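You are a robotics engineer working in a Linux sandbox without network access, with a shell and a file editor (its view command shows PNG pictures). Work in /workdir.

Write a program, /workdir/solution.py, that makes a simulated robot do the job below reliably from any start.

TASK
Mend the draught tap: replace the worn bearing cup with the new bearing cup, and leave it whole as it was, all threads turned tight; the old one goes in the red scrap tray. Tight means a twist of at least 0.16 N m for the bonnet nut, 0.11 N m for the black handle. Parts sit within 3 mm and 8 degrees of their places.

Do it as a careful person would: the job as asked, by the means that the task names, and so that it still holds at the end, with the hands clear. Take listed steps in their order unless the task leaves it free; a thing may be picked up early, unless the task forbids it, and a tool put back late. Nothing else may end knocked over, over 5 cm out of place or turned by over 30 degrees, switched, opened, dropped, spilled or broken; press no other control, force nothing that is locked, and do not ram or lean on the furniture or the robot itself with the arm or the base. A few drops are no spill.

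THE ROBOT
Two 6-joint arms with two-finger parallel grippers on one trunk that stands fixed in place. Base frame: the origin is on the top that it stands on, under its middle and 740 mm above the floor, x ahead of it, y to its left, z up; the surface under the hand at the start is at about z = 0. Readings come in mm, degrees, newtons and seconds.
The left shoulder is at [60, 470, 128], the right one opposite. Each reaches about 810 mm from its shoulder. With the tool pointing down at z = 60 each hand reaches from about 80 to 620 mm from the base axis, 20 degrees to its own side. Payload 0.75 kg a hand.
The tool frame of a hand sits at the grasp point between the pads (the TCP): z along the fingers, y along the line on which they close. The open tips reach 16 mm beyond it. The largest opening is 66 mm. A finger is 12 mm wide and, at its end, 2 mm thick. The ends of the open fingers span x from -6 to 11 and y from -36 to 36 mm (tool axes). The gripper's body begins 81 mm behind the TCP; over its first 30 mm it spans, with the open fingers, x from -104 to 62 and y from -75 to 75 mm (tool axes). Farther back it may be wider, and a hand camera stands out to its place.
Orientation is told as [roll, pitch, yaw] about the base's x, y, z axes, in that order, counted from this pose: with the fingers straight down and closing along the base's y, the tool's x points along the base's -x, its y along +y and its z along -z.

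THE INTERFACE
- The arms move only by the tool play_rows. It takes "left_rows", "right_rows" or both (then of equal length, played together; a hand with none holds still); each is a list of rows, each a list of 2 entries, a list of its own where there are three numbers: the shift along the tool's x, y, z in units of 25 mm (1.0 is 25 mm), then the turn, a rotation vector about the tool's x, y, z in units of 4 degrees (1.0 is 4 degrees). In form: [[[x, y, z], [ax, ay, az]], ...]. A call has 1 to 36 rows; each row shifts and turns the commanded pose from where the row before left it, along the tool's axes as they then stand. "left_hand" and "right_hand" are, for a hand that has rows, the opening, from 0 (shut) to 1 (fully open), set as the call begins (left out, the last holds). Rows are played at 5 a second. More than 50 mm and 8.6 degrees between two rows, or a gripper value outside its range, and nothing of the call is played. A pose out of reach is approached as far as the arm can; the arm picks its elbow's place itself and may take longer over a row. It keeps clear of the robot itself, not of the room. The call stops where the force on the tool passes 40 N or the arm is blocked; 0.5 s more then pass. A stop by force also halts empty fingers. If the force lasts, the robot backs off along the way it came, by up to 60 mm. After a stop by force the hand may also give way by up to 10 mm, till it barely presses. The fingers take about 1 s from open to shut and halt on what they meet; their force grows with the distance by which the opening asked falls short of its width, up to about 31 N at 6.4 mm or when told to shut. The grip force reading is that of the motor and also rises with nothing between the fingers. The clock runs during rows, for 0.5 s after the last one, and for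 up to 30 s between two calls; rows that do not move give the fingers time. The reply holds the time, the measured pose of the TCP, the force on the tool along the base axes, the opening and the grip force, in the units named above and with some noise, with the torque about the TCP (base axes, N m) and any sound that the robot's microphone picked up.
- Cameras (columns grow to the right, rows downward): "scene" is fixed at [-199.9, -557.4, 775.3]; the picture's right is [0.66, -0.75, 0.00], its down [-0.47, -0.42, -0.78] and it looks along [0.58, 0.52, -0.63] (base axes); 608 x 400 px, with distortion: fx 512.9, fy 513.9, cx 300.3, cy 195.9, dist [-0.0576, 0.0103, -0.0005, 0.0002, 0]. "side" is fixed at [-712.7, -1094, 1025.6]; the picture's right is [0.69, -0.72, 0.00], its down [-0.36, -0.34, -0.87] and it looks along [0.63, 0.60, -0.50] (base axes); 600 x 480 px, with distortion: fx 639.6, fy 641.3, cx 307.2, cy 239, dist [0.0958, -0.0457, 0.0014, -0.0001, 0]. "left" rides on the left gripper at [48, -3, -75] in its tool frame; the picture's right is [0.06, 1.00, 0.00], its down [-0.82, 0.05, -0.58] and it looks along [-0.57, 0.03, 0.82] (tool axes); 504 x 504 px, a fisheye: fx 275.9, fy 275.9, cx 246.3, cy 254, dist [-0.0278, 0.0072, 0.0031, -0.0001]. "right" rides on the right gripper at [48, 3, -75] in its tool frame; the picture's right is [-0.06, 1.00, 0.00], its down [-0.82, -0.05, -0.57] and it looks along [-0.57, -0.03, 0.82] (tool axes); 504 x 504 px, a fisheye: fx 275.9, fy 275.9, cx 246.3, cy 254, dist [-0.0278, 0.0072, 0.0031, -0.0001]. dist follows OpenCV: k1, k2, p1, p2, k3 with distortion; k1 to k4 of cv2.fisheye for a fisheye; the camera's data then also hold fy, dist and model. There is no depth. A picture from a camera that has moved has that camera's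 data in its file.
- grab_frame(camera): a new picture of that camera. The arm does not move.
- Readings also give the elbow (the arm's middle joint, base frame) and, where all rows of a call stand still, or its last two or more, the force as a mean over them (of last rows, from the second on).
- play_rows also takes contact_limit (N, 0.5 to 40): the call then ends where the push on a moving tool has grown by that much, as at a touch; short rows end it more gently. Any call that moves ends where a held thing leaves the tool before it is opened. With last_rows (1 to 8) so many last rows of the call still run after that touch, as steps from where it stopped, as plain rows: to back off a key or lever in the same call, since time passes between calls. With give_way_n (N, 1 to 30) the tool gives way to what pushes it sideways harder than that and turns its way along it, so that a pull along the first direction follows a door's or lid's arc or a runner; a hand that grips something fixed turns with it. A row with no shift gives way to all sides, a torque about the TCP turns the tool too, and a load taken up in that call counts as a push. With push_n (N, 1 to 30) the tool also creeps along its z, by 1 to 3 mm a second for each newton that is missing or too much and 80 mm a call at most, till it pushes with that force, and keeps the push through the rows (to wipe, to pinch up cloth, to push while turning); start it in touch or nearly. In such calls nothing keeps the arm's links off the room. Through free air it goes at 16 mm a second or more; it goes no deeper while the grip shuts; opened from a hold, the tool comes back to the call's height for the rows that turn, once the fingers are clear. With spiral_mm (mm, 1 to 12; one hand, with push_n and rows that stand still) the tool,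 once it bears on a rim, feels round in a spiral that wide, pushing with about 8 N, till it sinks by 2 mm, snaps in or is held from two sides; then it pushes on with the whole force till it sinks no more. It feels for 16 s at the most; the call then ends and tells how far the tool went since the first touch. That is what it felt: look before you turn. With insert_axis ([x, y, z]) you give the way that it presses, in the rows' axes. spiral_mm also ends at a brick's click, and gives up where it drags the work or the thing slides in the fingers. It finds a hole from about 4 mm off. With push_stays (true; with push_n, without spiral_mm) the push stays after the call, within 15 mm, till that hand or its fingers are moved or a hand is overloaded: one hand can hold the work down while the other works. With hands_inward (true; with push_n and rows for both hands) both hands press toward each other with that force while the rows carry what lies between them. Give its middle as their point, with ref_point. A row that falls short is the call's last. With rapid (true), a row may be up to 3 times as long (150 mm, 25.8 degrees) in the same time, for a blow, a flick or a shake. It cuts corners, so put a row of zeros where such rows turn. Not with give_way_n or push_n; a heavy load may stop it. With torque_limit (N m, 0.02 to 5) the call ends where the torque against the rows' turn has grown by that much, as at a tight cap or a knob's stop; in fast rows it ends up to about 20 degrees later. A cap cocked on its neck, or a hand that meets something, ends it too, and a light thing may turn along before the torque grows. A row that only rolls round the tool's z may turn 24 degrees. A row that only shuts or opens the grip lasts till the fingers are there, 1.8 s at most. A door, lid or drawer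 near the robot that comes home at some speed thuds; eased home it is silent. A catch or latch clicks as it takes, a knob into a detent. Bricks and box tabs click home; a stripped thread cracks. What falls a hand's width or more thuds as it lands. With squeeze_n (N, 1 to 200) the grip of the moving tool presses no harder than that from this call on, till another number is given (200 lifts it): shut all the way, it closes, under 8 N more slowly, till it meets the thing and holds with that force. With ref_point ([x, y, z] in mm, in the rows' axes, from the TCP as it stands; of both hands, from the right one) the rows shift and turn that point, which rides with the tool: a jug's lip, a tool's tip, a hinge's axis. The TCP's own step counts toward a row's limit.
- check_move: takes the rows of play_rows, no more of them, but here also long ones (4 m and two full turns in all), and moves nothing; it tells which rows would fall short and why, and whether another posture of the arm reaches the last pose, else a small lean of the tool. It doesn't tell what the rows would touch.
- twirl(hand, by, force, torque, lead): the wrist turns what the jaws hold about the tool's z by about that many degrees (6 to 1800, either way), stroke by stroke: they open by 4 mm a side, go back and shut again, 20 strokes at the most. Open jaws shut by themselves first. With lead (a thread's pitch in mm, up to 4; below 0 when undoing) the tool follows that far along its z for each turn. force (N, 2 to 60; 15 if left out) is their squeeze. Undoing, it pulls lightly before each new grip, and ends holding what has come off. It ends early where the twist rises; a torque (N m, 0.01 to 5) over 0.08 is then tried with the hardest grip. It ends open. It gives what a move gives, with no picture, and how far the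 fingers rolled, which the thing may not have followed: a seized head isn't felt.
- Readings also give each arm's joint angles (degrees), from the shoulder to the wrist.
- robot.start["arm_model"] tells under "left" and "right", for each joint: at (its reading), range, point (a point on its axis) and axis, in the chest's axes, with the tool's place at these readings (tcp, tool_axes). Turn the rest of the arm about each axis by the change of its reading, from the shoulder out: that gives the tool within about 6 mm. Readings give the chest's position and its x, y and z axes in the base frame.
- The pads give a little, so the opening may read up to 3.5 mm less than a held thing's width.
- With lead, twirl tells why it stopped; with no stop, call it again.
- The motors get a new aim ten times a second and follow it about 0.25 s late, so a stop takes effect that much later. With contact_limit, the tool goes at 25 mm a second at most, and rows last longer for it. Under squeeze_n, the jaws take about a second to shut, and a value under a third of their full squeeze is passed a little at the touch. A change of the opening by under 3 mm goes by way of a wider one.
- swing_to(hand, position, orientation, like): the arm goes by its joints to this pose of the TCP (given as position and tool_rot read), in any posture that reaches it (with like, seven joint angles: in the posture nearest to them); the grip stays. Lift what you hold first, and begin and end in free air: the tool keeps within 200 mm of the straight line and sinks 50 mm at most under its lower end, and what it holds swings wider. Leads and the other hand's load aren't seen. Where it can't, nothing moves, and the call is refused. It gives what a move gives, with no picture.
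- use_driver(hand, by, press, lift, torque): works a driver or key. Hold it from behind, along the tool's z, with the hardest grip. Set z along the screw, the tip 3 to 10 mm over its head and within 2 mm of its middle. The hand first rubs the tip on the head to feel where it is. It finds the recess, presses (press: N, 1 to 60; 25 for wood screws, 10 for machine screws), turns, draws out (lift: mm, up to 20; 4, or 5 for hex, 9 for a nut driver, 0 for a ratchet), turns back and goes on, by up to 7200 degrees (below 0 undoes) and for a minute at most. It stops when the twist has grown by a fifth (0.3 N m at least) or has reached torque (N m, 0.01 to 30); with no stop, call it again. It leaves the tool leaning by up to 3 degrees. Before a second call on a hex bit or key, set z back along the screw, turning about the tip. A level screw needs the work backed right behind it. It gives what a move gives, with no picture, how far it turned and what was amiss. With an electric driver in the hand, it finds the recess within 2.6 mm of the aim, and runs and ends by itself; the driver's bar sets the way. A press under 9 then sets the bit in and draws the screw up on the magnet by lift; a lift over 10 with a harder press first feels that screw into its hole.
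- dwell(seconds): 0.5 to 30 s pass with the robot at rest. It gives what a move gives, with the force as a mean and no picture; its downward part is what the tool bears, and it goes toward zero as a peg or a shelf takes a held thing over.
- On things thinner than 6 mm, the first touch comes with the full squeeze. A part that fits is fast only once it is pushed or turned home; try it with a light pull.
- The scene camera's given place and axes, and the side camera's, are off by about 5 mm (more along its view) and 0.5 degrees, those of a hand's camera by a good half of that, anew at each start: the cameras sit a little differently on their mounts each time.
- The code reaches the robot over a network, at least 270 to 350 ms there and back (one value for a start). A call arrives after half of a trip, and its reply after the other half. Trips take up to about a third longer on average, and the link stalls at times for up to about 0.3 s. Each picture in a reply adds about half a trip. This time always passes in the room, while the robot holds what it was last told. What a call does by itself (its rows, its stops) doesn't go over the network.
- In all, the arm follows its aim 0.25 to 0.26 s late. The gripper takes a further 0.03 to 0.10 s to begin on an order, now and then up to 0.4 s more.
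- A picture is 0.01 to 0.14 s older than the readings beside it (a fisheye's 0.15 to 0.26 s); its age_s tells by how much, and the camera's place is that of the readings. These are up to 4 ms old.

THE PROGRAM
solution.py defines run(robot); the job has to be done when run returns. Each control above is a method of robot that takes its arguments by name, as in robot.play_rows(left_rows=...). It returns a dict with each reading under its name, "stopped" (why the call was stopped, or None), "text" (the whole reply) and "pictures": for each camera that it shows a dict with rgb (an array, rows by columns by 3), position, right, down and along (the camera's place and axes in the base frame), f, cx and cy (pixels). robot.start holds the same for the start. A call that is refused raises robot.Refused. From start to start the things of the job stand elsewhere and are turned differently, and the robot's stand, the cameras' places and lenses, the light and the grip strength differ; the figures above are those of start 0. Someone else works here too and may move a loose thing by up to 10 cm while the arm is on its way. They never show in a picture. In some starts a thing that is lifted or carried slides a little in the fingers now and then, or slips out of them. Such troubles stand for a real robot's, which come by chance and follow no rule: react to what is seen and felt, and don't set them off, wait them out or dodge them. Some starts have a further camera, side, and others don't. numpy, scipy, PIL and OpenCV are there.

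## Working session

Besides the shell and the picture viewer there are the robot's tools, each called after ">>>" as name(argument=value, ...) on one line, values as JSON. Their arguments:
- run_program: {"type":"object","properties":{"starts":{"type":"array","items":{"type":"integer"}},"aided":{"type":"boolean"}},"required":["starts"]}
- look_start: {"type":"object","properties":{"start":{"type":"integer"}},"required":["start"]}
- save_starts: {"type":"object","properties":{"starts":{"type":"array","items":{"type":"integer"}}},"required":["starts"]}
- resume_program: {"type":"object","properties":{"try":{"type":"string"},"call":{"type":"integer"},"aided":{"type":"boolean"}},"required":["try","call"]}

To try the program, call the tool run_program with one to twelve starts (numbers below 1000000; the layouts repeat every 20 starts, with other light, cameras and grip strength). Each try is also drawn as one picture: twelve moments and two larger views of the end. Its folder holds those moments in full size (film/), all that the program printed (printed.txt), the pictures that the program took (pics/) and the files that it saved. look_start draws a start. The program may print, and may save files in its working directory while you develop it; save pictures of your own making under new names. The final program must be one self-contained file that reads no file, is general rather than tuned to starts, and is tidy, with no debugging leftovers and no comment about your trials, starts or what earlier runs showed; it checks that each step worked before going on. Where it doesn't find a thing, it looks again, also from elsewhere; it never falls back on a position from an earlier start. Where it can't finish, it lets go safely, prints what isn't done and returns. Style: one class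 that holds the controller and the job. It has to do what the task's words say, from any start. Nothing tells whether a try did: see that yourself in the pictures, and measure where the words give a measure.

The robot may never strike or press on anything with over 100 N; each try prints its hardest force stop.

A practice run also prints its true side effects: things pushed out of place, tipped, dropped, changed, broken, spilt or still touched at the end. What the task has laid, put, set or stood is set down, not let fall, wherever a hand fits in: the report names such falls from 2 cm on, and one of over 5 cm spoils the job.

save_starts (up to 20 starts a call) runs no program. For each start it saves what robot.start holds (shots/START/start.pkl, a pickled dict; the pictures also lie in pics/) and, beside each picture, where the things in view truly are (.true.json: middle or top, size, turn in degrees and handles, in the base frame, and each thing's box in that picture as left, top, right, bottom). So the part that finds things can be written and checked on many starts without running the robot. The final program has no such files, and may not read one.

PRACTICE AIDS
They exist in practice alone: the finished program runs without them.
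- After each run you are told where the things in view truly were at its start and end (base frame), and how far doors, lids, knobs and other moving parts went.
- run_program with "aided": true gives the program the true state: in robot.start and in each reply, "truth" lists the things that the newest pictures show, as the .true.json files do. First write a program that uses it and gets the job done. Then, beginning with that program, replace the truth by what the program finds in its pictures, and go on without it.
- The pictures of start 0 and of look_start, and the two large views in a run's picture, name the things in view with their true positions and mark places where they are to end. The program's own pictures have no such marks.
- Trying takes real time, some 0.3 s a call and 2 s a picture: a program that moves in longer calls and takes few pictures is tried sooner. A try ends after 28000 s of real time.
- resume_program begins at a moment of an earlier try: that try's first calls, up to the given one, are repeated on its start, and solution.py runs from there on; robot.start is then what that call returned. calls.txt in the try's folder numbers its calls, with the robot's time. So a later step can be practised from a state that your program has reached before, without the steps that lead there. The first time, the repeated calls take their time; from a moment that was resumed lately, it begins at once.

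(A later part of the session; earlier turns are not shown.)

```bash
cd /workdir; ls; ls dev src; wc -l src/*.py; cat src/00_head.py src/10_geom.py src/20_cam.py
```

```text
dev
pics
runs
shots
solution.py
src
start0
dev:
X1.pkl
a.png
b.png
ba1.py
base.py
build.sh
cal0.pkl
cal1.py
cal2.py
cal5.pkl
core.py
e1.py
e2.py
ed.py
f1.py
f2.py
f3.py
g1.py
hooks.py
kin.py
lay.py
lg.sh
mos.py
o1.py
q1.py
q10.py
q11.py
q12.py
q13.py
q14.py
q15.py
q16.py
q17.py
q2.py
q3.py
q4.py
q5.py
q6.py
q7.py
q8.py
q9.py
r1.py
r2.py
r3.py
r4.py
r5.py
scenes.png
sm.sh
src_026
src_old
t1.py
t2.py
t3.py
vis.py
x1.py
x2.py
y1.py
y2.py

src:
00_head.py
10_geom.py
20_cam.py
25_parts.py
30_arm.py
40_job.py
   82 src/00_head.py
  236 src/10_geom.py
  267 src/20_cam.py
  193 src/25_parts.py
  277 src/30_arm.py
  445 src/40_job.py
 1500 total
"""Replace the bearing cup of the draught tap.

All lengths are in mm. Work is planned in the bench frame: its origin is on the table under the
lever, x runs from the spout to the back plate, z is up. Each arm keeps a Kalman estimate of its
own errors (joint offsets, sag, camera mount, place of the bench) from pictures of the tap's plate.
"""
import itertools
from collections import namedtuple
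from types import SimpleNamespace

import cv2
import numpy as np
from scipy import ndimage
from scipy.spatial.transform import Rotation

HANDS = ("left", "right")
JOINTS = [0, 1, 3, 4, 5, 6]
UP = np.array([0.0, 0.0, 1.0])
FINGERS_DOWN = np.diag([-1.0, 1.0, -1.0])
FULL_OPENING = 66.0
TIP = 16.4          # from the TCP to the fingertips
WRIST = 199.7       # from the TCP back to the wrist's centre
REACH = 596.0       # from the shoulder to the wrist's centre, with the elbow still bent
ROLL_END = 165.0    # degrees that the wrist may roll either way

# An arm's errors: joint offsets, camera mount, sag per N m, and the base's place on the bench.
OFFSETS, MOUNT, SAG, BASE = slice(0, 6), slice(6, 12), slice(12, 16), slice(16, 22)
ERROR_SPREAD = np.r_[np.radians([1, 1, 1, 2.5, 2.5, 4]), np.radians([0.45] * 3), 2.5, 2.5, 4,
                     np.radians([0.2, 0.2, 0.4, 0.4]), np.radians([0.3, 0.3, 4]), 30, 30, 5]
PLAY_SPREAD = np.r_[np.radians([0.08] * 3), 0.35, 0.35, 0.35]

# The tap and its stand.
PLATE = (-54.8, 75.8, -55.3, 55.3, 5.7)
SCREWS = np.array([[-43.8, -44, 5.7], [-43.8, 44, 5.7], [63.2, 44, 5.7], [63.2, -44, 5.7]])
HALF_TURN = np.array([[-1, 0, 0, 20.2], [0, -1, 0, 0], [0, 0, 1, 0], [0, 0, 0, 1]])
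TRAY = (-60, 60, -45, 45, 28)
LEVER_TOP = 150.0
PITCH = 1.5
DEBUG = True

# Tints are bounds on red / green, blue / green and green, with the table's colour as 1.
WHITE = ((1.09, 1.75), (0.95, 1.6), (0.8, 9))
RED = ((2.4, 99), (0.85, 9), (0, 9))

# A part's heights count from its foot. face: the radius on its top at which its tint shows.
# seat: the foot's height in the whole tap. grip, width: the TCP's height and the opening where the fingers hold it.
# rims: radius, height, bearing from the camera and half width of the arcs that show as edges; width 0 is both flanks.
# thread: degrees that it surely turns freely, N m to tighten it by, and the height at which its bore begins.
Thread = namedtuple("Thread", "run twist mouth")
Part = namedtuple("Part", "name radius height face seat grip width rims tint shiny thread", defaults=[False, None])
CUP_RIMS = ((9, 16.2, 180, 85), (5.3, 17, 0, 70), (8.9, 0.3, 0, 80))
NEW_CUP = Part("new bearing cup", 9, 17, 6.6, 95, 26.5, 17, CUP_RIMS, WHITE, True)
WORN_CUP = Part("worn bearing cup", 9, 17, 6.6, 95, 26.5, 17, CUP_RIMS, ((1.5, 2.7), (0.35, 0.95), (0.1, 9)))
WASHER = Part("friction washer", 11, 7, 7.8, 112, 17, 21, ((10.8, 6.3, 180, 85), (5.85, 7, 0, 70), (10.7, 0, 0, 80)), RED)
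NUT = Part("bonnet nut", 17, 30, 10.9, 93, 24, 33, ((14.6, 29.7, 0, 180), (6.5, 29.8, 0, 180)),
           ((1.1, 1.7), (1.05, 2), (0.08, 9)), True, Thread(960, 0.23, 26))
COLLAR = Part("brass collar", 10, 12, 7.2, 124, 18.5, 19.3, ((9.6, 10.9, 180, 85), (5.25, 11, 0, 70), (10.1, 0.8, 0, 80)),
              ((1.1, 2.7), (0, 0.85), (0.1, 9)), True)
HANDLE = Part("black handle", 13, 75, 6.1, 137, 50, 21.5,
              ((10.8, 75, 180, 75), (12.4, 62.3, 0, 60), (12.1, 56.9, 0, 60), (9.8, 15.4, 0, 70))
              + tuple((8.1 + 0.07 * z, z, 90, 0) for z in range(22, 44, 4)),
              ((1.1, 2), (1.0, 2), (0, 1)), False, Thread(1260, 0.16, 0))
LEVER = Part("lever", 4.75, LEVER_TOP, 0, 0, 0, 9.5,
             ((3.7, 150, 0, 180),) + tuple((4.75, z, 90, 0) for z in range(138, 148)), None)
UPTURNED_NUT = NUT._replace(rims=((16.6, 30.6, 0, 180), (13.8, 30.6, 0, 180), (6.5, 3, 180, 90)))

# Places to look round from, in the base frame: x, y toward the arm's own side, z and yaw.
LOOKOUTS = ((250, 230, 290, -10), (270, 170, 290, -60), (270, 150, 290, -120),
            (330, 330, 290, -25), (200, 90, 280, -15), (400, 200, 280, -100), (300, 330, 290, -165))

# The chart of the table.
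CELL = 5.0
CHART = np.stack(np.meshgrid(np.arange(-400, 450, CELL), np.arange(-600, 600, CELL), [0.0], indexing="ij"), -1)[:, :, 0]


class Mishap(Exception):
    """A step went wrong and may be tried again."""


class Unfinished(Exception):
    """The job cannot go on."""


# ---------------------------------------------------------------- geometry

def rotation(vector):
    return cv2.Rodrigues(np.asarray(vector, float))[0]


def rotvec(matrix):
    return Rotation.from_matrix(matrix).as_rotvec()


def frame(axes=np.eye(3), origin=(0, 0, 0)):
    pose = np.eye(4)
    pose[:3, :3], pose[:3, 3] = axes, origin
    return pose


def nudged(pose, change):
    """The pose turned about its origin by change[:3] and shifted by change[3:], in outer axes."""
    return frame(rotation(change[:3]) @ pose[:3, :3], pose[:3, 3] + change[3:])


def shifted(pose, shift):
    return frame(pose[:3, :3], pose[:3, 3] + shift)


def difference(pose, other):
    """The change that nudges other onto pose."""
    return np.r_[rotvec(pose[:3, :3] @ other[:3, :3].T), pose[:3, 3] - other[:3, 3]]


def apply(pose, points):
    return np.asarray(points, float) @ pose[:3, :3].T + pose[:3, 3]


def unit(vectors):
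    return vectors / (np.linalg.norm(vectors, axis=-1, keepdims=True) + 1e-12)


def level_distance(points, other):
    return np.linalg.norm((np.asarray(points, float) - other)[..., :2], axis=-1)


def shortfall(value, wanted):
    return np.maximum(0, wanted - value)


def square_up(matrix):
    u, _, v = np.linalg.svd(np.asarray(matrix, float))
    return u @ v


def upright(point, yaw):
    """A tool pose with the fingers straight down."""
    return frame(rotation(UP * np.radians(yaw)) @ FINGERS_DOWN, point)


def jacobian(function, x, steps):
    base = function(x)
    return np.stack([(function(x + step) - base) / step.sum() for step in np.diag(steps)], -1)


def robust_fit(residuals, x, steps, mean, information, scale, rounds=5):
    """Gauss-Newton with Cauchy weights and a Gaussian prior; gives the estimate and its covariance."""
    for _ in range(rounds):
        r, slope = residuals(x), jacobian(residuals, x, steps)
        weighted = slope.T / (1 + (r / scale) ** 2)
        covariance = np.linalg.inv(weighted @ slope + information)
        x = x - covariance @ (weighted @ r + information @ (x - mean))
    return x, covariance


def rectangle(x0, x1, y0, y1, z, spacing):
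    """Points on a level rectangle's sides, clear of its corners, with their outward normals."""
    points, normals = [], []
    corners = np.array([[x0, y0, z], [x1, y0, z], [x1, y1, z], [x0, y1, z], [x0, y0, z]], float)
    for a, b in zip(corners, corners[1:]):
        length, along = np.linalg.norm(b - a), unit(b - a)
        for s in np.linspace(4, length - 4, int(length / spacing)):
            points.append(a + s * along)
            normals.append(np.cross(along, UP))
    return np.array(points), np.array(normals)


# ---------------------------------------------------------------- arm model

def make_arm(start, hand):
    model, chest = start["arm_model"][hand], np.array(start["chest position"], float)
    side = 1 if hand == "left" else -1
    camera_axes = [[0.0599 * side, -0.8167, -0.574], [0.9982, 0.0491 * side, 0.0344 * side], [0, -0.575, 0.8181]]
    return SimpleNamespace(
        name=hand, side=side,
        zero=np.radians(np.array(model["at"])[JOINTS]),
        limits=np.radians(np.array(model["range"])[JOINTS]),
        points=np.array(model["point"])[JOINTS] + chest,
        axes=unit(np.array(model["axis"])[JOINTS]),
        home=frame(square_up(np.transpose(model["tool_axes"])), np.array(model["tcp"]) + chest),
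        camera=frame(square_up(camera_axes), [47.7, -3.0 * side, -75.4]),
        bench=np.eye(4), errors=np.zeros(len(ERROR_SPREAD)), covariance=np.diag(ERROR_SPREAD ** 2),
        joints=np.radians(np.array(start[hand + "_joint angles"])[JOINTS]),
        droop=np.zeros(6), drag=np.zeros(6), part=None, hold=None, oriented=False, studied=False, parked=False)


def forward(arm, joints):
    """The tool pose at these joint angles, and a point and the axis of each joint."""
    pose, points, axes = np.eye(4), [], []
    for point, axis, angle in zip(arm.points, arm.axes, joints - arm.zero):
        points.append(apply(pose, point))
        axes.append(pose[:3, :3] @ axis)
        turn = rotation(axis * angle)
        pose = pose @ frame(turn, point - turn @ point)
    return pose @ arm.home, np.array(points), np.array(axes)


def inverse(arm, pose, guess):
    """The joint angles near guess that reach the pose, or None."""
    joints = np.array(guess, float)
    for _ in range(40):
        reached, points, axes = forward(arm, joints)
        miss = difference(pose, reached)
        if np.abs(miss[:3]).max() < 1e-6 and np.abs(miss[3:]).max() < 1e-3:
            return joints
        slope = np.vstack([axes.T, np.cross(axes, reached[:3, 3] - points).T])
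        step = np.linalg.lstsq(slope, miss, rcond=None)[0]
        joints += step / max(1, np.abs(step).max() / 0.3)
    return None


def joint_errors(arm, joints, errors):
    """How far the true joint angles lie from the read ones: fixed offsets plus sag under weight."""
    pose, points, axes = forward(arm, joints)
    centres = np.array([points[1] + points[2], points[2] + points[4], points[4] + pose[:3, 3]]) / 2
    weights = np.outer([-0.008, -0.007, -0.010], UP)
    loads = [np.cross(centres[k:] - points[j], weights[k:]).sum(0) @ axes[j]
             for j, k in ((1, 0), (2, 1), (3, 2), (4, 2))]
    return errors[OFFSETS] + np.r_[0, errors[SAG] * loads, 0]


def base_pose(arm, errors):
    return frame(rotation(errors[BASE][:3]), errors[BASE][3:]) @ arm.bench


def true_tool(arm, joints, errors):
    return base_pose(arm, errors) @ forward(arm, joints + joint_errors(arm, joints, errors))[0]


def true_camera(arm, joints, errors):
    return true_tool(arm, joints, errors) @ nudged(arm.camera, errors[MOUNT])


def joints_for(arm, pose, guess):
    """The joint readings at which the tool truly has this bench pose, or None."""
    joints = inverse(arm, np.linalg.inv(base_pose(arm, arm.errors)) @ pose, guess)
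    return None if joints is None else joints - joint_errors(arm, joints, arm.errors)


def learn(arm, slope, prior, change, posterior):
    """Fold a fit of some quantities that depend on the errors into the arm's estimate."""
    gain = arm.covariance @ slope.T @ np.linalg.inv(prior)
    arm.errors = arm.errors + gain @ change
    covariance = arm.covariance - gain @ (prior - posterior) @ gain.T
    arm.covariance = (covariance + covariance.T) / 2


# ---------------------------------------------------------------- reach and paths

def shoulder(arm):
    return apply(base_pose(arm, arm.errors), arm.points[1])


def lean_of(pose):
    return np.degrees(np.arccos(min(1, abs(pose[2, 2]))))


def within_reach(arm, pose, pivot=None):
    """The pose, leaned outward about a point (or the TCP) no more than the arm needs to reach it."""
    pivot, root = pose[:3, 3] if pivot is None else pivot, shoulder(arm)
    axis = unit(np.cross(pivot - root, UP))
    for lean in np.radians(np.arange(0, 50, 0.5)):
        turn = rotation(axis * lean)
        leaned = frame(turn, pivot - turn @ pivot) @ pose
        if np.linalg.norm(apply(leaned, [0, 0, -WRIST]) - root) <= REACH:
            break
    return leaned


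def posture(arm, pose):
    """The joint readings, elbow up and within their ranges, at which the tool has this bench pose, or None."""
    local = np.linalg.inv(base_pose(arm, arm.errors)) @ pose
    x, y, _ = apply(local, [0, 0, -WRIST]) - arm.points[1]
    guess = np.r_[-arm.side * np.arctan2(y, x), np.radians([10, 70, 0, 100, 0])]
    unrolled, _, axes = forward(arm, guess)
    guess[5] = np.arctan2(np.cross(unrolled[:3, 1], local[:3, 1]) @ axes[5], unrolled[:3, 1] @ local[:3, 1])
    joints = joints_for(arm, pose, guess)
    if joints is None:
        return None
    joints = (joints + np.pi) % (2 * np.pi) - np.pi
    inside = (joints > arm.limits[:, 0] + 0.06) & (joints < arm.limits[:, 1] - 0.06)
    return joints if inside.all() else None


def rows_needed(start, end, pace):
    change = difference(end, start)
    return max(np.linalg.norm(change[3:]) / pace, np.degrees(np.linalg.norm(change[:3])) / 8)


def line(start, end, pace):
    """Poses from just after start to end, pace mm and 8 degrees apart at most."""
    count = int(np.ceil(max(1, rows_needed(start, end, pace))))
    return [nudged(start, difference(end, start) * (k + 1) / count) for k in range(count)]


def joint_line(arm, start, end, pace):
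    """Joint angles from just after start to end, between which the tool goes pace mm and 8 degrees at most."""
    poses = [forward(arm, joints)[0] for joints in np.linspace(start, end, 7)]
    count = int(np.ceil(max(1, 6.3 * max(rows_needed(a, b, pace) for a, b in zip(poses, poses[1:])))))
    return list(np.linspace(start, end, count + 1)[1:])


def shrinking_spiral(arm, aim, rows=14):
    """Aims that shake the joints' friction out, so that the tool comes to rest close to the aim."""
    outward = unit((aim[:3, 3] - arm.points[1]) * [1, 1, 0])
    across = 5 * np.cross(UP, outward) + 8 * UP
    return [shifted(aim, (6 * outward * np.cos(k * np.pi / 2) + across * np.sin(k * np.pi / 2)) * (1 - k / rows))
            for k in range(rows + 1)]


def gripper_points(opening):
    """Points on the fingers and the gripper's body, in the tool's frame."""
    points = [[x, y, -81] for x in np.linspace(-104, 62, 9) for y in np.linspace(-75, 75, 8)]
    points += [[x, y, -62] for x in (48, 72) for y in (-18, 18)]
    for share, side, (front, outer) in itertools.product(np.linspace(0, 1, 6), (-1, 1), np.ndindex(2, 2)):
        x = 11 + 20 * share if front else -6 - 14 * share
        points.append([x, side * (opening / 2 + outer * (3 + 39 * share ** 1.5)), TIP - 97 * share])
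    return np.array(points, float)


# ---------------------------------------------------------------- pictures

def make_view(picture):
    """A picture with its lens and pose; colours are divided by that of the green table."""
    rgb = picture["rgb"].astype(np.float32) + 2
    pixels = rgb[::4, ::4].reshape(-1, 3)
    pixels = pixels[(pixels[:, 1] > 35) & (pixels[:, 1] < 254)]
    greenness = pixels[:, 1] / (pixels[:, 0] + pixels[:, 2])
    table = np.median(pixels[greenness > np.percentile(greenness, 75)], 0)
    colour = rgb / table
    axes = square_up(np.transpose([picture["right"], picture["down"], picture["along"]]))
    return SimpleNamespace(
        colour=colour, white=257 / table, pose=frame(axes, picture["position"]),
        focal=np.array([picture["f"], picture.get("fy", picture["f"])]),
        centre=np.array([picture["cx"], picture["cy"]]),
        dist=np.array(picture.get("dist", np.zeros(5)), float), fisheye=picture.get("model") == "fisheye")


def altered(record, **changes):
    return SimpleNamespace(**{**vars(record), **changes})


def hues(view):
    """The view with most of its brightness taken out, so that chrome stands out by its outline alone."""
    colour = ndimage.gaussian_filter(view.colour, (0.5, 0.5, 0))
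    green = colour[..., 1:2]
    return altered(view, colour=np.dstack([2 * colour[..., ::2] / (green + 0.05), 0.3 * np.log(green + 0.1)]))


def is_table(colour):
    red, green, blue = np.moveaxis(colour, -1, 0)
    return (np.abs(red / green - 1) < 0.14) & (np.abs(blue / green - 1) < 0.1) & (green > 0.3)


def lens_scale(view, angle):
    return 1 + sum(k * angle ** (2 * n + 2) for n, k in enumerate(view.dist[:4]))


def project(view, points, pose=None):
    pose = view.pose if pose is None else pose
    local = (np.asarray(points, float) - pose[:3, 3]) @ pose[:3, :3]
    if view.fisheye:
        radius = np.linalg.norm(local[..., :2], axis=-1, keepdims=True) + 1e-9
        angle = np.minimum(np.arctan2(radius, local[..., 2:]), 1.6)
        flat = local[..., :2] / radius * angle * lens_scale(view, angle)
    else:
        flat = np.clip(local[..., :2] / np.maximum(local[..., 2:], 1), -1.5, 1.5)
        square = (flat ** 2).sum(-1, keepdims=True)
        flat = flat * (1 + view.dist[0] * square + view.dist[1] * square ** 2)
    return flat * view.focal + view.centre


def rays(view, pixels):
    seen = (np.asarray(pixels, float) - view.centre) / view.focal
    size = np.linalg.norm(seen, axis=-1, keepdims=True) + 1e-9
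    true = size
    for _ in range(6):
        true = size / (lens_scale(view, true) if view.fisheye
                       else 1 + view.dist[0] * true ** 2 + view.dist[1] * true ** 4)
    angle = true if view.fisheye else np.arctan(true)
    return np.concatenate([seen / size * np.sin(angle), np.cos(angle)], -1) @ view.pose[:3, :3].T


def on_level(view, pixels, height):
    direction = rays(view, pixels)
    return view.pose[:3, 3] + direction * (height - view.pose[2, 3]) / np.minimum(direction[..., 2:], -1e-3)


def in_picture(view, pixels, margin=6):
    height, width = view.colour.shape[:2]
    inside = (pixels > margin).all(-1) & (pixels < [width - 1 - margin, height - 1 - margin]).all(-1)
    return inside & (np.linalg.norm(pixels - view.centre, axis=-1) < (285 - margin if view.fisheye else 1e4))


def sample(image, pixels):
    if image.ndim == 3:
        return np.stack([sample(image[..., k], pixels) for k in range(image.shape[2])], -1)
    return ndimage.map_coordinates(image, [pixels[..., 1], pixels[..., 0]], order=1, mode="nearest")


def outline_normals(view, points, tangents, inner, pose=None):
    """Pixels of outline points and the picture's normals there, pointing away from the inner points."""
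    pixels = project(view, points, pose)
    along = unit(project(view, points + 0.1 * tangents, pose) - pixels)
    normals = np.stack([along[:, 1], -along[:, 0]], 1)
    return pixels, normals * np.sign(((pixels - project(view, inner, pose)) * normals).sum(1, keepdims=True))


def find_edges(image, pixels, normals, reach):
    """Along each normal, the place within reach where the image rises most steeply, and that slope."""
    step, pad = 0.25, 6
    offsets = np.arange(-reach - pad * step, reach + pad * step + 1e-6, step)
    profiles = sample(image, pixels[:, None] + normals[:, None] * offsets[:, None])
    slopes = ndimage.gaussian_filter1d(profiles, 0.6 / step, axis=1, order=1, mode="nearest") / step
    if slopes.ndim == 3:
        slopes = np.linalg.norm(slopes, axis=-1)
    best, index = slopes[:, pad:-pad].argmax(1) + pad, np.arange(len(pixels))
    before, peak, after = (slopes[index, best + k] for k in (-1, 0, 1))
    found = offsets[best] + step * np.clip(0.5 * (before - after) / (before - 2 * peak + after - 1e-9), -1, 1)
    return pixels + normals * found[:, None], peak * ((peak >= before) & (peak >= after))


def bright_spot(image, pixel, radius):
    """The middle of the bright spot near a pixel, and how far it stands out."""
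    grid = np.mgrid[-1:1:25j, -1:1:25j].reshape(2, -1).T
    grid = grid[np.linalg.norm(grid, axis=1) <= 1]
    rim = np.linalg.norm(grid, axis=1) > 0.8
    for _ in range(5):
        values = sample(image, pixel + radius * grid)
        ground = np.median(values[rim])
        contrast = np.percentile(values, 95) - ground
        weights = np.clip((values - ground) / (contrast + 1e-6) - 0.15, 0, 0.4) + 1e-9
        pixel = pixel + radius * weights @ grid / weights.sum()
    return pixel, contrast if np.percentile(values[rim], 85) - ground < 0.5 * contrast else 0


# ---------------------------------------------------------------- the fingers and the stand as landmarks

def finger_outline(opening):
    """Points on the outline of both fingers as the hand's camera sees it, with tangents and inner points."""
    points, tangents = [], []
    for side in (-1, 1):
        face = side * opening / 2
        for start, direction, steps in (
                ([-0.93, face, TIP], [-0.167, 0, -1], np.linspace(3, 50, 12)),
                ([-0.93, face, TIP], [1, 0, 0], np.linspace(2, 7.8, 6)),
                ([8.81, face + side * 1.69, TIP], [0.263, side * 0.207, -1], np.linspace(3, 35, 12))):
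            points += [np.add(start, np.multiply(direction, s)) for s in steps]
            tangents += [direction] * len(steps)
    points = np.array(points)
    inner = np.c_[np.full(len(points), 5.0), np.sign(points[:, 1]) * opening / 2, np.minimum(points[:, 2], 8)]
    return points, np.array(tangents, float), inner


def fit_mount(arm, views):
    """Learn where the camera sits on the hand from the outline of the open fingers in some pictures."""
    lens = views[0]
    shade = np.log(np.max([view.colour[..., 1] for view in views], 0) + 0.25)
    points, tangents, inner = finger_outline(FULL_OPENING)
    pixels, normals = outline_normals(lens, points, tangents, inner, arm.camera)
    shifts = np.mgrid[-7:7.1:0.7, -6:6.1:0.75, -11:11.1:1.0].reshape(3, -1).T
    trials, smooth = project(lens, points - shifts[:, None], arm.camera), ndimage.gaussian_filter(shade, 1)
    contrast = np.clip(sample(smooth, trials + 2.5 * normals) - sample(smooth, trials - 2.5 * normals), -1, 0.7)
    mount, prior = np.r_[0, 0, 0, shifts[contrast.sum(1).argmax()]], arm.covariance[MOUNT, MOUNT]
    for reach in (4, 2, 1.5):
        pixels, normals = outline_normals(lens, points, tangents, inner, nudged(arm.camera, mount))
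        found, slopes = find_edges(np.exp(shade / 2), pixels, normals, reach)
        good = slopes > 0.05

        def misses(change):
            return ((project(lens, points, nudged(arm.camera, change)) - found) * normals).sum(1)[good] / 0.4
        mount, posterior = robust_fit(misses, mount, PLAY_SPREAD / 10, arm.errors[MOUNT], np.linalg.inv(prior), reach)
    if (np.abs(misses(mount)) < 1.5).sum() < 0.7 * len(points):
        return False
    learn(arm, np.eye(len(arm.errors))[MOUNT], prior, mount - arm.errors[MOUNT], posterior)
    return True


def stand_marks(view, pose, reach):
    """Screws and edges of the stand near their expected pixels: points, pixels, normals and weights."""
    green, marks = view.colour[..., 1], []
    for screw in SCREWS:
        pixel = project(view, screw, pose)
        if in_picture(view, pixel, 10):
            found, contrast = bright_spot(green, pixel, 6.5 * view.focal[0] / np.linalg.norm(screw - pose[:3, 3]))
            if contrast > 0.25 and np.linalg.norm(found - pixel) < reach + 1:
                marks += [(screw, found, normal, 1 / 0.3) for normal in np.eye(2)]
    points, outward = rectangle(*PLATE, 8)
    points[((pose[:3, 3] - points) * outward).sum(1) > 0, 2] = 0
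    pixels, normals = outline_normals(view, points, np.cross(outward, UP), points - outward, pose)
    found, slopes = find_edges(green, pixels, normals, reach)
    inside = sample(view.colour, found - 3.5 * normals)
    good = (in_picture(view, pixels) & (slopes > 0.05) & is_table(sample(view.colour, found + 3 * normals))
            & ~is_table(inside) & (inside[:, 1] > 0.17))
    marks += [(p, f, n, 1 / 0.6) for p, f, n in zip(points[good], found[good], normals[good])]
    return [np.array(column) for column in zip(*marks)] if marks else None


def fit_stand(view, prior, start=np.zeros(6), reaches=(6, 3, 2)):
    """The change of the view's pose that lays the stand over its picture, or None where too little shows."""
    change = start
    for reach in reaches:
        marks = stand_marks(view, nudged(view.pose, change), reach)
        if marks is None:
            return None
        points, found, normals, weights = marks

        def misses(trial):
            return ((project(view, points, nudged(view.pose, trial)) - found) * normals).sum(1) * weights
        change, posterior = robust_fit(misses, change, PLAY_SPREAD / 10, 0, np.linalg.inv(prior), reach / 2)
    agree = np.abs(misses(change)) < 1.5
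    if agree.sum() < 16 or agree.mean() < 0.6:
        return None
    return SimpleNamespace(change=change, posterior=posterior, support=int(agree.sum()))


def locate(arm, view, start=None):
    """Set the view's pose on the bench from the arm's model and, where the stand shows, learn from it."""
    view.pose = true_camera(arm, view.joints, arm.errors)
    slope = jacobian(lambda errors: difference(true_camera(arm, view.joints, errors), view.pose),
                     arm.errors, ERROR_SPREAD / 100)
    prior = slope @ arm.covariance @ slope.T + np.diag(PLAY_SPREAD ** 2)
    fit = fit_stand(view, prior, np.zeros(6) if start is None else difference(start, view.pose))
    if fit is not None:
        learn(arm, slope, prior, fit.change, fit.posterior)
        view.pose = nudged(view.pose, fit.change)
    view.tool = view.pose @ np.linalg.inv(nudged(arm.camera, arm.errors[MOUNT]))
    return fit


def find_plate(view):
    """Search a picture, posed in the base frame, for the stand's plate, which looks the same after a half turn.
    Gives the base's and the camera's bench poses."""
    grey = view.colour.min(2)
    spots = ndimage.gaussian_filter(grey, 1.2) - ndimage.gaussian_filter(grey, 3.5)
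    rows, columns = np.nonzero((spots == ndimage.maximum_filter(spots, 7)) & (spots > 0.05))
    pixels = np.c_[columns, rows].astype(float)
    angles = np.linspace(0, 2 * np.pi, 12, endpoint=False)
    places = on_level(view, pixels, PLATE[4])
    around = sample(view.colour, project(view, places[:, None] + 7.5 * np.c_[np.cos(angles), np.sin(angles), 0 * angles]))
    plain = (~is_table(around) & (np.abs(around[..., 0] / around[..., 2] - 1) < 0.25)).mean(1) > 0.7
    keep = plain & (np.linalg.norm(places[:, :2] - [300, 0], axis=1) < 450) & (around[..., 1].std(1) < 0.15)
    order = np.argsort(-spots[rows, columns][keep])[:30]
    pixels, places = pixels[keep][order], places[keep][order]
    guesses = {}
    for (i, j), (a, b) in itertools.product(itertools.permutations(range(len(places)), 2), ((0, 1), (1, 2))):
        seen, true = places[j] - places[i], SCREWS[b] - SCREWS[a]
        if abs(np.linalg.norm(seen) / np.linalg.norm(true) - 1) > 0.13:
            continue
        turn = rotation(UP * (np.arctan2(true[1], true[0]) - np.arctan2(seen[1], seen[0])))
        bench = frame(turn, (SCREWS[a] + SCREWS[b] - turn @ (places[i] + places[j])) / 2)
        distances = np.linalg.norm(apply(bench, places)[:, None] - SCREWS, axis=2)
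        pairs = tuple((k, distances[:, k].argmin()) for k in range(4) if distances[:, k].min() < 14)
        if len(pairs) >= 3:
            guesses[pairs] = bench
    prior, best = np.diag(np.r_[np.radians([3, 3, 6]), 25, 25, 6] ** 2), None
    for pairs, bench in guesses.items():
        screws, spots_used = map(list, zip(*pairs))
        trial = altered(view, pose=bench @ view.pose)
        change, _ = robust_fit(
            lambda c: (project(trial, SCREWS[screws], nudged(trial.pose, c)) - pixels[spots_used]).ravel(),
            np.zeros(6), PLAY_SPREAD / 10, 0, np.linalg.inv(prior), 10)
        fit = fit_stand(trial, prior, change, (4, 2))
        if fit is not None and fit.support >= (best[0] if best else 28):
            best = (fit.support, bench, nudged(trial.pose, fit.change))
    return best and best[1:]


def find_tap(arm, views):
    """Learn the bench's place from some pictures. Tells whether they leave no doubt which way round the tap stands."""
    solid = np.array([[6 * np.cos(a), 6 * np.sin(a), z] for a in range(6) for z in range(165, 211, 9)]
                     + [[62, y, z] for y in range(-20, 21, 8) for z in range(55, 86, 6)], float)
    for view in views:
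        view.pose = true_camera(arm, view.joints, arm.errors)
        found = find_plate(view)
        for turn in (np.eye(4), HALF_TURN) if found else ():
            trial = altered(arm, bench=turn @ found[0])
            locate(trial, view, turn @ found[1])
            fitted = [other for other in views if other is view or locate(trial, other)]
            gaps, turned_gaps = (sum(share(other, is_table(other.colour), points) for other in fitted)
                                 for points in (solid, apply(HALF_TURN, solid)))
            if turned_gaps > gaps + 0.3:
                vars(arm).update(vars(trial))
                return True
    return False
```

```bash
cd /workdir; cat src/25_parts.py
```

```text
# ---------------------------------------------------------------- the parts and the tray

def circle(radius, height, angles):
    return np.stack([radius * np.cos(angles), radius * np.sin(angles), height + 0 * angles], -1)


def has_tint(colour, tint):
    red, green, blue = np.moveaxis(colour, -1, 0)
    return np.all([(low < value) & (value < high)
                   for value, (low, high) in zip((red / green, blue / green, green), tint)], 0)


def tinted(view, part):
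    """The pixels that have the part's colour, or its glare."""
    glare = (view.colour > 0.88 * view.white).sum(2) >= 2
    return has_tint(view.colour, part.tint) | (glare & part.shiny)


def unhidden(view, points):
    """Which points the fingers do not hide."""
    eye, local = (apply(np.linalg.inv(view.tool), p) for p in (view.pose[:3, 3], points))
    clear = True
    for face in (11, -4):
        way = (face - eye[0]) / np.minimum(local[..., 0] - eye[0], -1e-6)
        hit = eye + way[..., None] * (local - eye)
        clear &= (way > 1) | (np.abs(hit[..., 1]) < view.opening / 2 - 1) | (hit[..., 2] > TIP + 1)
    return clear


def share(view, mask, points):
    """The share of the points, along their last axis, that are seen to fall on the mask."""
    pixels = project(view, points)
    return (sample(mask.astype(np.float32), pixels) * in_picture(view, pixels, 2) * unhidden(view, points)).mean(-1)


def rim_points(part, pose, eye):
    """Points on the rims that show from the eye, and their tangents, in the part's own frame."""
    x, y, _ = apply(np.linalg.inv(pose), eye)
    points = []
    for radius, height, bearing, half in part.rims:
        flank = np.degrees(np.arccos(min(1, radius / np.hypot(x, y))))
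        if bearing == 0 and half < 180:
            half = max(1, min(half, flank - 5))
        angles = bearing + np.linspace(-half, half, int(half * radius / 30)) if half else np.array([-flank, flank])
        points += list(circle(radius, height, np.arctan2(y, x) + np.radians(angles)))
    return np.array(points), np.cross(UP, points)


def fit_part(view, part, pose, spread, trials, shown=None):
    """Lay the part's rims over the picture's edges: first the best of some trial changes of its pose, then
    a fit within the spread. Gives the new pose and the share of the rims that lie on an edge."""
    points, tangents = rim_points(part, pose, view.pose[:3, 3])
    if shown is not None:
        visible = shown(apply(pose, points))
        points, tangents = points[visible], tangents[visible]

    def outline(change):
        placed = nudged(pose, change)
        return outline_normals(view, apply(placed, points), tangents @ placed[:3, :3].T, apply(placed, points * UP))
    _, normals = outline(np.zeros(6))
    arms = points @ pose[:3, :3].T
    tried = project(view, pose[:3, 3] + arms + np.cross(trials[:, None, :3], arms) + trials[:, None, 3:])
    steps = np.linalg.norm(sample(view.colour, tried + 1.3 * normals) - sample(view.colour, tried - 1.3 * normals), axis=-1)
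    change = trials[(np.sqrt(np.minimum(steps, 0.6)).mean(1) - 0.003 * ((trials / spread) ** 2).sum(1)).argmax()]
    for reach in (2.5, 1.5):
        pixels, normals = outline(change)
        found, slopes = find_edges(view.colour, pixels, normals, reach)
        good = (slopes > 0.03) & in_picture(view, pixels)

        def misses(trial):
            return ((project(view, apply(nudged(pose, trial), points)) - found) * normals).sum(1)[good] / 0.7
        change, _ = robust_fit(misses, change, PLAY_SPREAD / 10, 0, np.diag(spread ** -2.0), 1)
    return nudged(pose, change), (np.abs(misses(change)) < 1.3).sum() / len(points)


def fit_upright(view, part, foot, reach, rise=0.3):
    """Where an upright part's foot is, within reach and rise of a guess, and the fit's support."""
    steps = np.linspace(-reach, reach, 2 * int(reach / 0.6) + 1)
    shifts = np.array(list(itertools.product(steps, steps, np.arange(-int(rise), rise))))
    spread = np.r_[0.002, 0.002, 0.002, reach, reach, rise]
    pose, support = fit_part(view, part, frame(origin=foot), spread, np.pad(shifts, ((0, 0), (3, 0))))
    return pose[:3, 3], support


def fit_held(view, part, expected):
    """A held part's pose in the tool's frame, near the expected one, and the fit's support."""
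    own = altered(view, pose=np.linalg.inv(view.tool) @ view.pose)
    tilt, ahead, along = np.mgrid[-0.18:0.18:7j, -5:5:21j, -6:6:13j].reshape(3, -1)
    trials = np.c_[0 * tilt, tilt, 0 * tilt, ahead + tilt * expected[2, 3], 0 * tilt, along]
    spread = np.r_[0.01, 0.03, 0.003, 2 + 0.02 * expected[2, 3], 0.4, 1.5]
    return fit_part(own, part, expected, spread, trials, lambda points: np.abs(points[:, 1]) < 0.82 * part.radius)


def face_ring(part):
    return circle(part.face, part.height, np.linspace(0, 2 * np.pi, 14, False))


def spot_part(view, part, near, reach):
    """Places within reach of a point where the part seems to stand on the table: (score up to 1, foot), best first."""
    mask = tinted(view, part)
    ground = is_table(view.colour) & ~mask
    rows, columns = np.nonzero(ndimage.binary_closing(mask, iterations=2 + int(2 * part.face)))
    tops = on_level(view, np.c_[columns, rows], part.height)
    seen = (level_distance(tops, near) < reach) & (level_distance(tops, view.pose[:3, 3]) < 2 * view.pose[2, 3])
    feet = np.pad(np.unique(np.round(tops[seen, :2] / 2), axis=0) * 2, ((0, 0), (0, 1)))
    feet = feet[share(view, mask, feet[:, None] + face_ring(part)) > 0.45]
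    sight = feet - view.pose[:3, 3]
    angles = np.arctan2(sight[:, 1:2], sight[:, :1]) + np.linspace(-1.6, 1.6, 9)
    radius = part.radius + 1.5 + np.linalg.norm(sight, axis=1, keepdims=True) / 130
    scores = (share(view, mask, feet[:, None] + face_ring(part)) ** 2
              * (0.15 + 0.85 * share(view, ground, feet[:, None] + circle(radius, part.height, angles)))
              * (0.15 + 0.85 * share(view, ground, feet[:, None] + circle(radius, 0, angles + np.pi))))
    spots = []
    while len(spots) < 4 and scores.max(initial=0) > 0.15:
        apart = level_distance(feet, feet[scores.argmax()])
        spots.append((scores.max(), feet[(apart < 8) & (scores > 0.93 * scores.max())].mean(0)))
        scores = scores * (apart > 2 * part.radius)
    return spots


def confirm_part(view, part, guesses):
    """The foot of the part where a close picture shows it standing on the table near one of some guesses, or None."""
    mask, best = tinted(view, part), (0.42, None)
    for guess in guesses:
        foot, support = fit_upright(view, part, guess * [1, 1, 0], 6)
        if support > best[0] and share(view, mask, foot + face_ring(part)) > 0.4:
            best = (support, foot)
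    return best[1]


def lump(part):
    """A stand-in with which spot_part finds a part that lies on its side."""
    return part._replace(radius=np.hypot(part.radius, part.height / 2), height=1.6 * part.radius,
                         face=min(part.radius, part.height / 2) / 2)


def fit_lying(view, part, near, yaw):
    """The middle of a part that lies on its side near a point, with its top toward a yaw, and the fit's support."""
    if part is HANDLE:
        rims = [(radius, height, 0, 60) for radius, height, _, half in part.rims if half] + [(9.8, 0, 0, 60)]
        rims += [(9.8 if z < 15 else 8.1 + 0.07 * z, z, 90, 0) for z in range(3, 68, 4)]
    else:
        rims = [(part.radius - 0.3, 0, 0, 75), (part.radius - 0.3, part.height - 3 * (part is NUT), 0, 75)]
        rims += [(part.radius, z, 90, 0) for z in np.linspace(0.15, 0.85, 7) * part.height]
    part, turn, reach = part._replace(rims=rims), rotation(UP * np.radians(yaw)), 4 + part.height // 4
    shifts = np.mgrid[-reach:reach + 1, -6:7, 0:1].reshape(3, -1).T @ turn.T
    pose = frame(turn @ rotation([0, np.pi / 2, 0]), near * [1, 1, 0] + turn @ [-part.height / 2, 0, part.width / 2 + 0.5])
    pose, support = fit_part(view, part, pose, np.r_[0.002, 0.002, 0.03, 2 * reach, 2 * reach, 0.3], np.pad(shifts, ((0, 0), (3, 0))))
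    inner = rim_points(part, pose, view.pose[:3, 3])[0] * [0.7, 0.7, 0.8] + UP * 0.1 * part.height
    return apply(pose, UP * part.height / 2), support * share(view, ~is_table(view.colour), apply(pose, inner))


def how_it_lies(views, part, near):
    """The middle of a part on the table and the way from its foot to its top, from some close pictures, or None."""
    def agreed(fits, lift, axis):
        places, supports = map(np.array, zip(*fits))
        middle = np.median(places, 0)
        return (supports * (level_distance(places, middle) < 3)).mean(), middle + lift * UP, axis
    ways = [agreed([fit_upright(view, shape, near * [1, 1, 0], 9) for view in views], part.height / 2, axis)
            for shape, axis in [(part, UP)] + [(UPTURNED_NUT, -UP)] * (part is NUT)]
    ways += [agreed([fit_lying(view, part, near, yaw) for view in views], 0, circle(1, 0, np.radians(yaw)))
             for yaw in range(0, 360 if part.thread else 180, 6)]
    support, middle, axis = max(ways, key=lambda way: way[0])
    ring = middle * [1, 1, 0] + face_ring(part if axis[2] else lump(part))
    shown = np.mean([share(view, tinted(view, part), ring) for view in views])
    DEBUG and print([round(float(w[0]), 2) for w in ways[:1 + (part is NUT)]], 'lying %.2f' % max(w[0] for w in ways[1 + (part is NUT):]), 'tint %.2f' % shown, end=' ')
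    return (middle, axis) if support > 0.4 and shown > 0.4 else None


def on_chart(field, points):
    """The values of a field over the chart under some points."""
    return sample(field, (np.atleast_2d(points)[..., 1::-1] - CHART[0, 0, 1::-1]) / CELL).reshape(np.shape(points)[:-1])


def find_tray(view):
    """The middle of the red tray where a picture shows enough of its outline, or None."""
    red = ndimage.binary_closing(has_tint(view.colour, RED), iterations=2)
    depth = ndimage.distance_transform_edt(share(view, red, CHART[:, :, None] + np.outer([2, 14, 26], UP)) > 0.9)
    if depth.max() * CELL < 15:
        return None
    rim, outward = rectangle(*TRAY, 12)
    middle, grid = CHART[depth == depth.max()][0], np.mgrid[-6:7, -6:7, 0:1].reshape(3, -1).T
    for step in (6, 1.5):
        middles, best = middle + step * grid, -np.inf
        for yaw in np.radians(np.arange(0, 180, 9)):
            points, normals = middles[:, None] + rim @ rotation(UP * yaw).T, outward @ rotation(UP * yaw).T
            inner, outer = points - 4 * normals, points + 5 * normals
            outer[((view.pose[:3, 3] - points) * normals).sum(-1) > 0, 2] = 0
            scores = (share(view, red, inner) + share(view, ~red, outer)) / 2 - share(view, ~red, inner) - share(view, red, outer)
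            if scores.max() > best:
                best, middle = scores.max(), middles[scores > scores.max() - 0.01].mean(0)
    return middle if best > 0.4 else None
```

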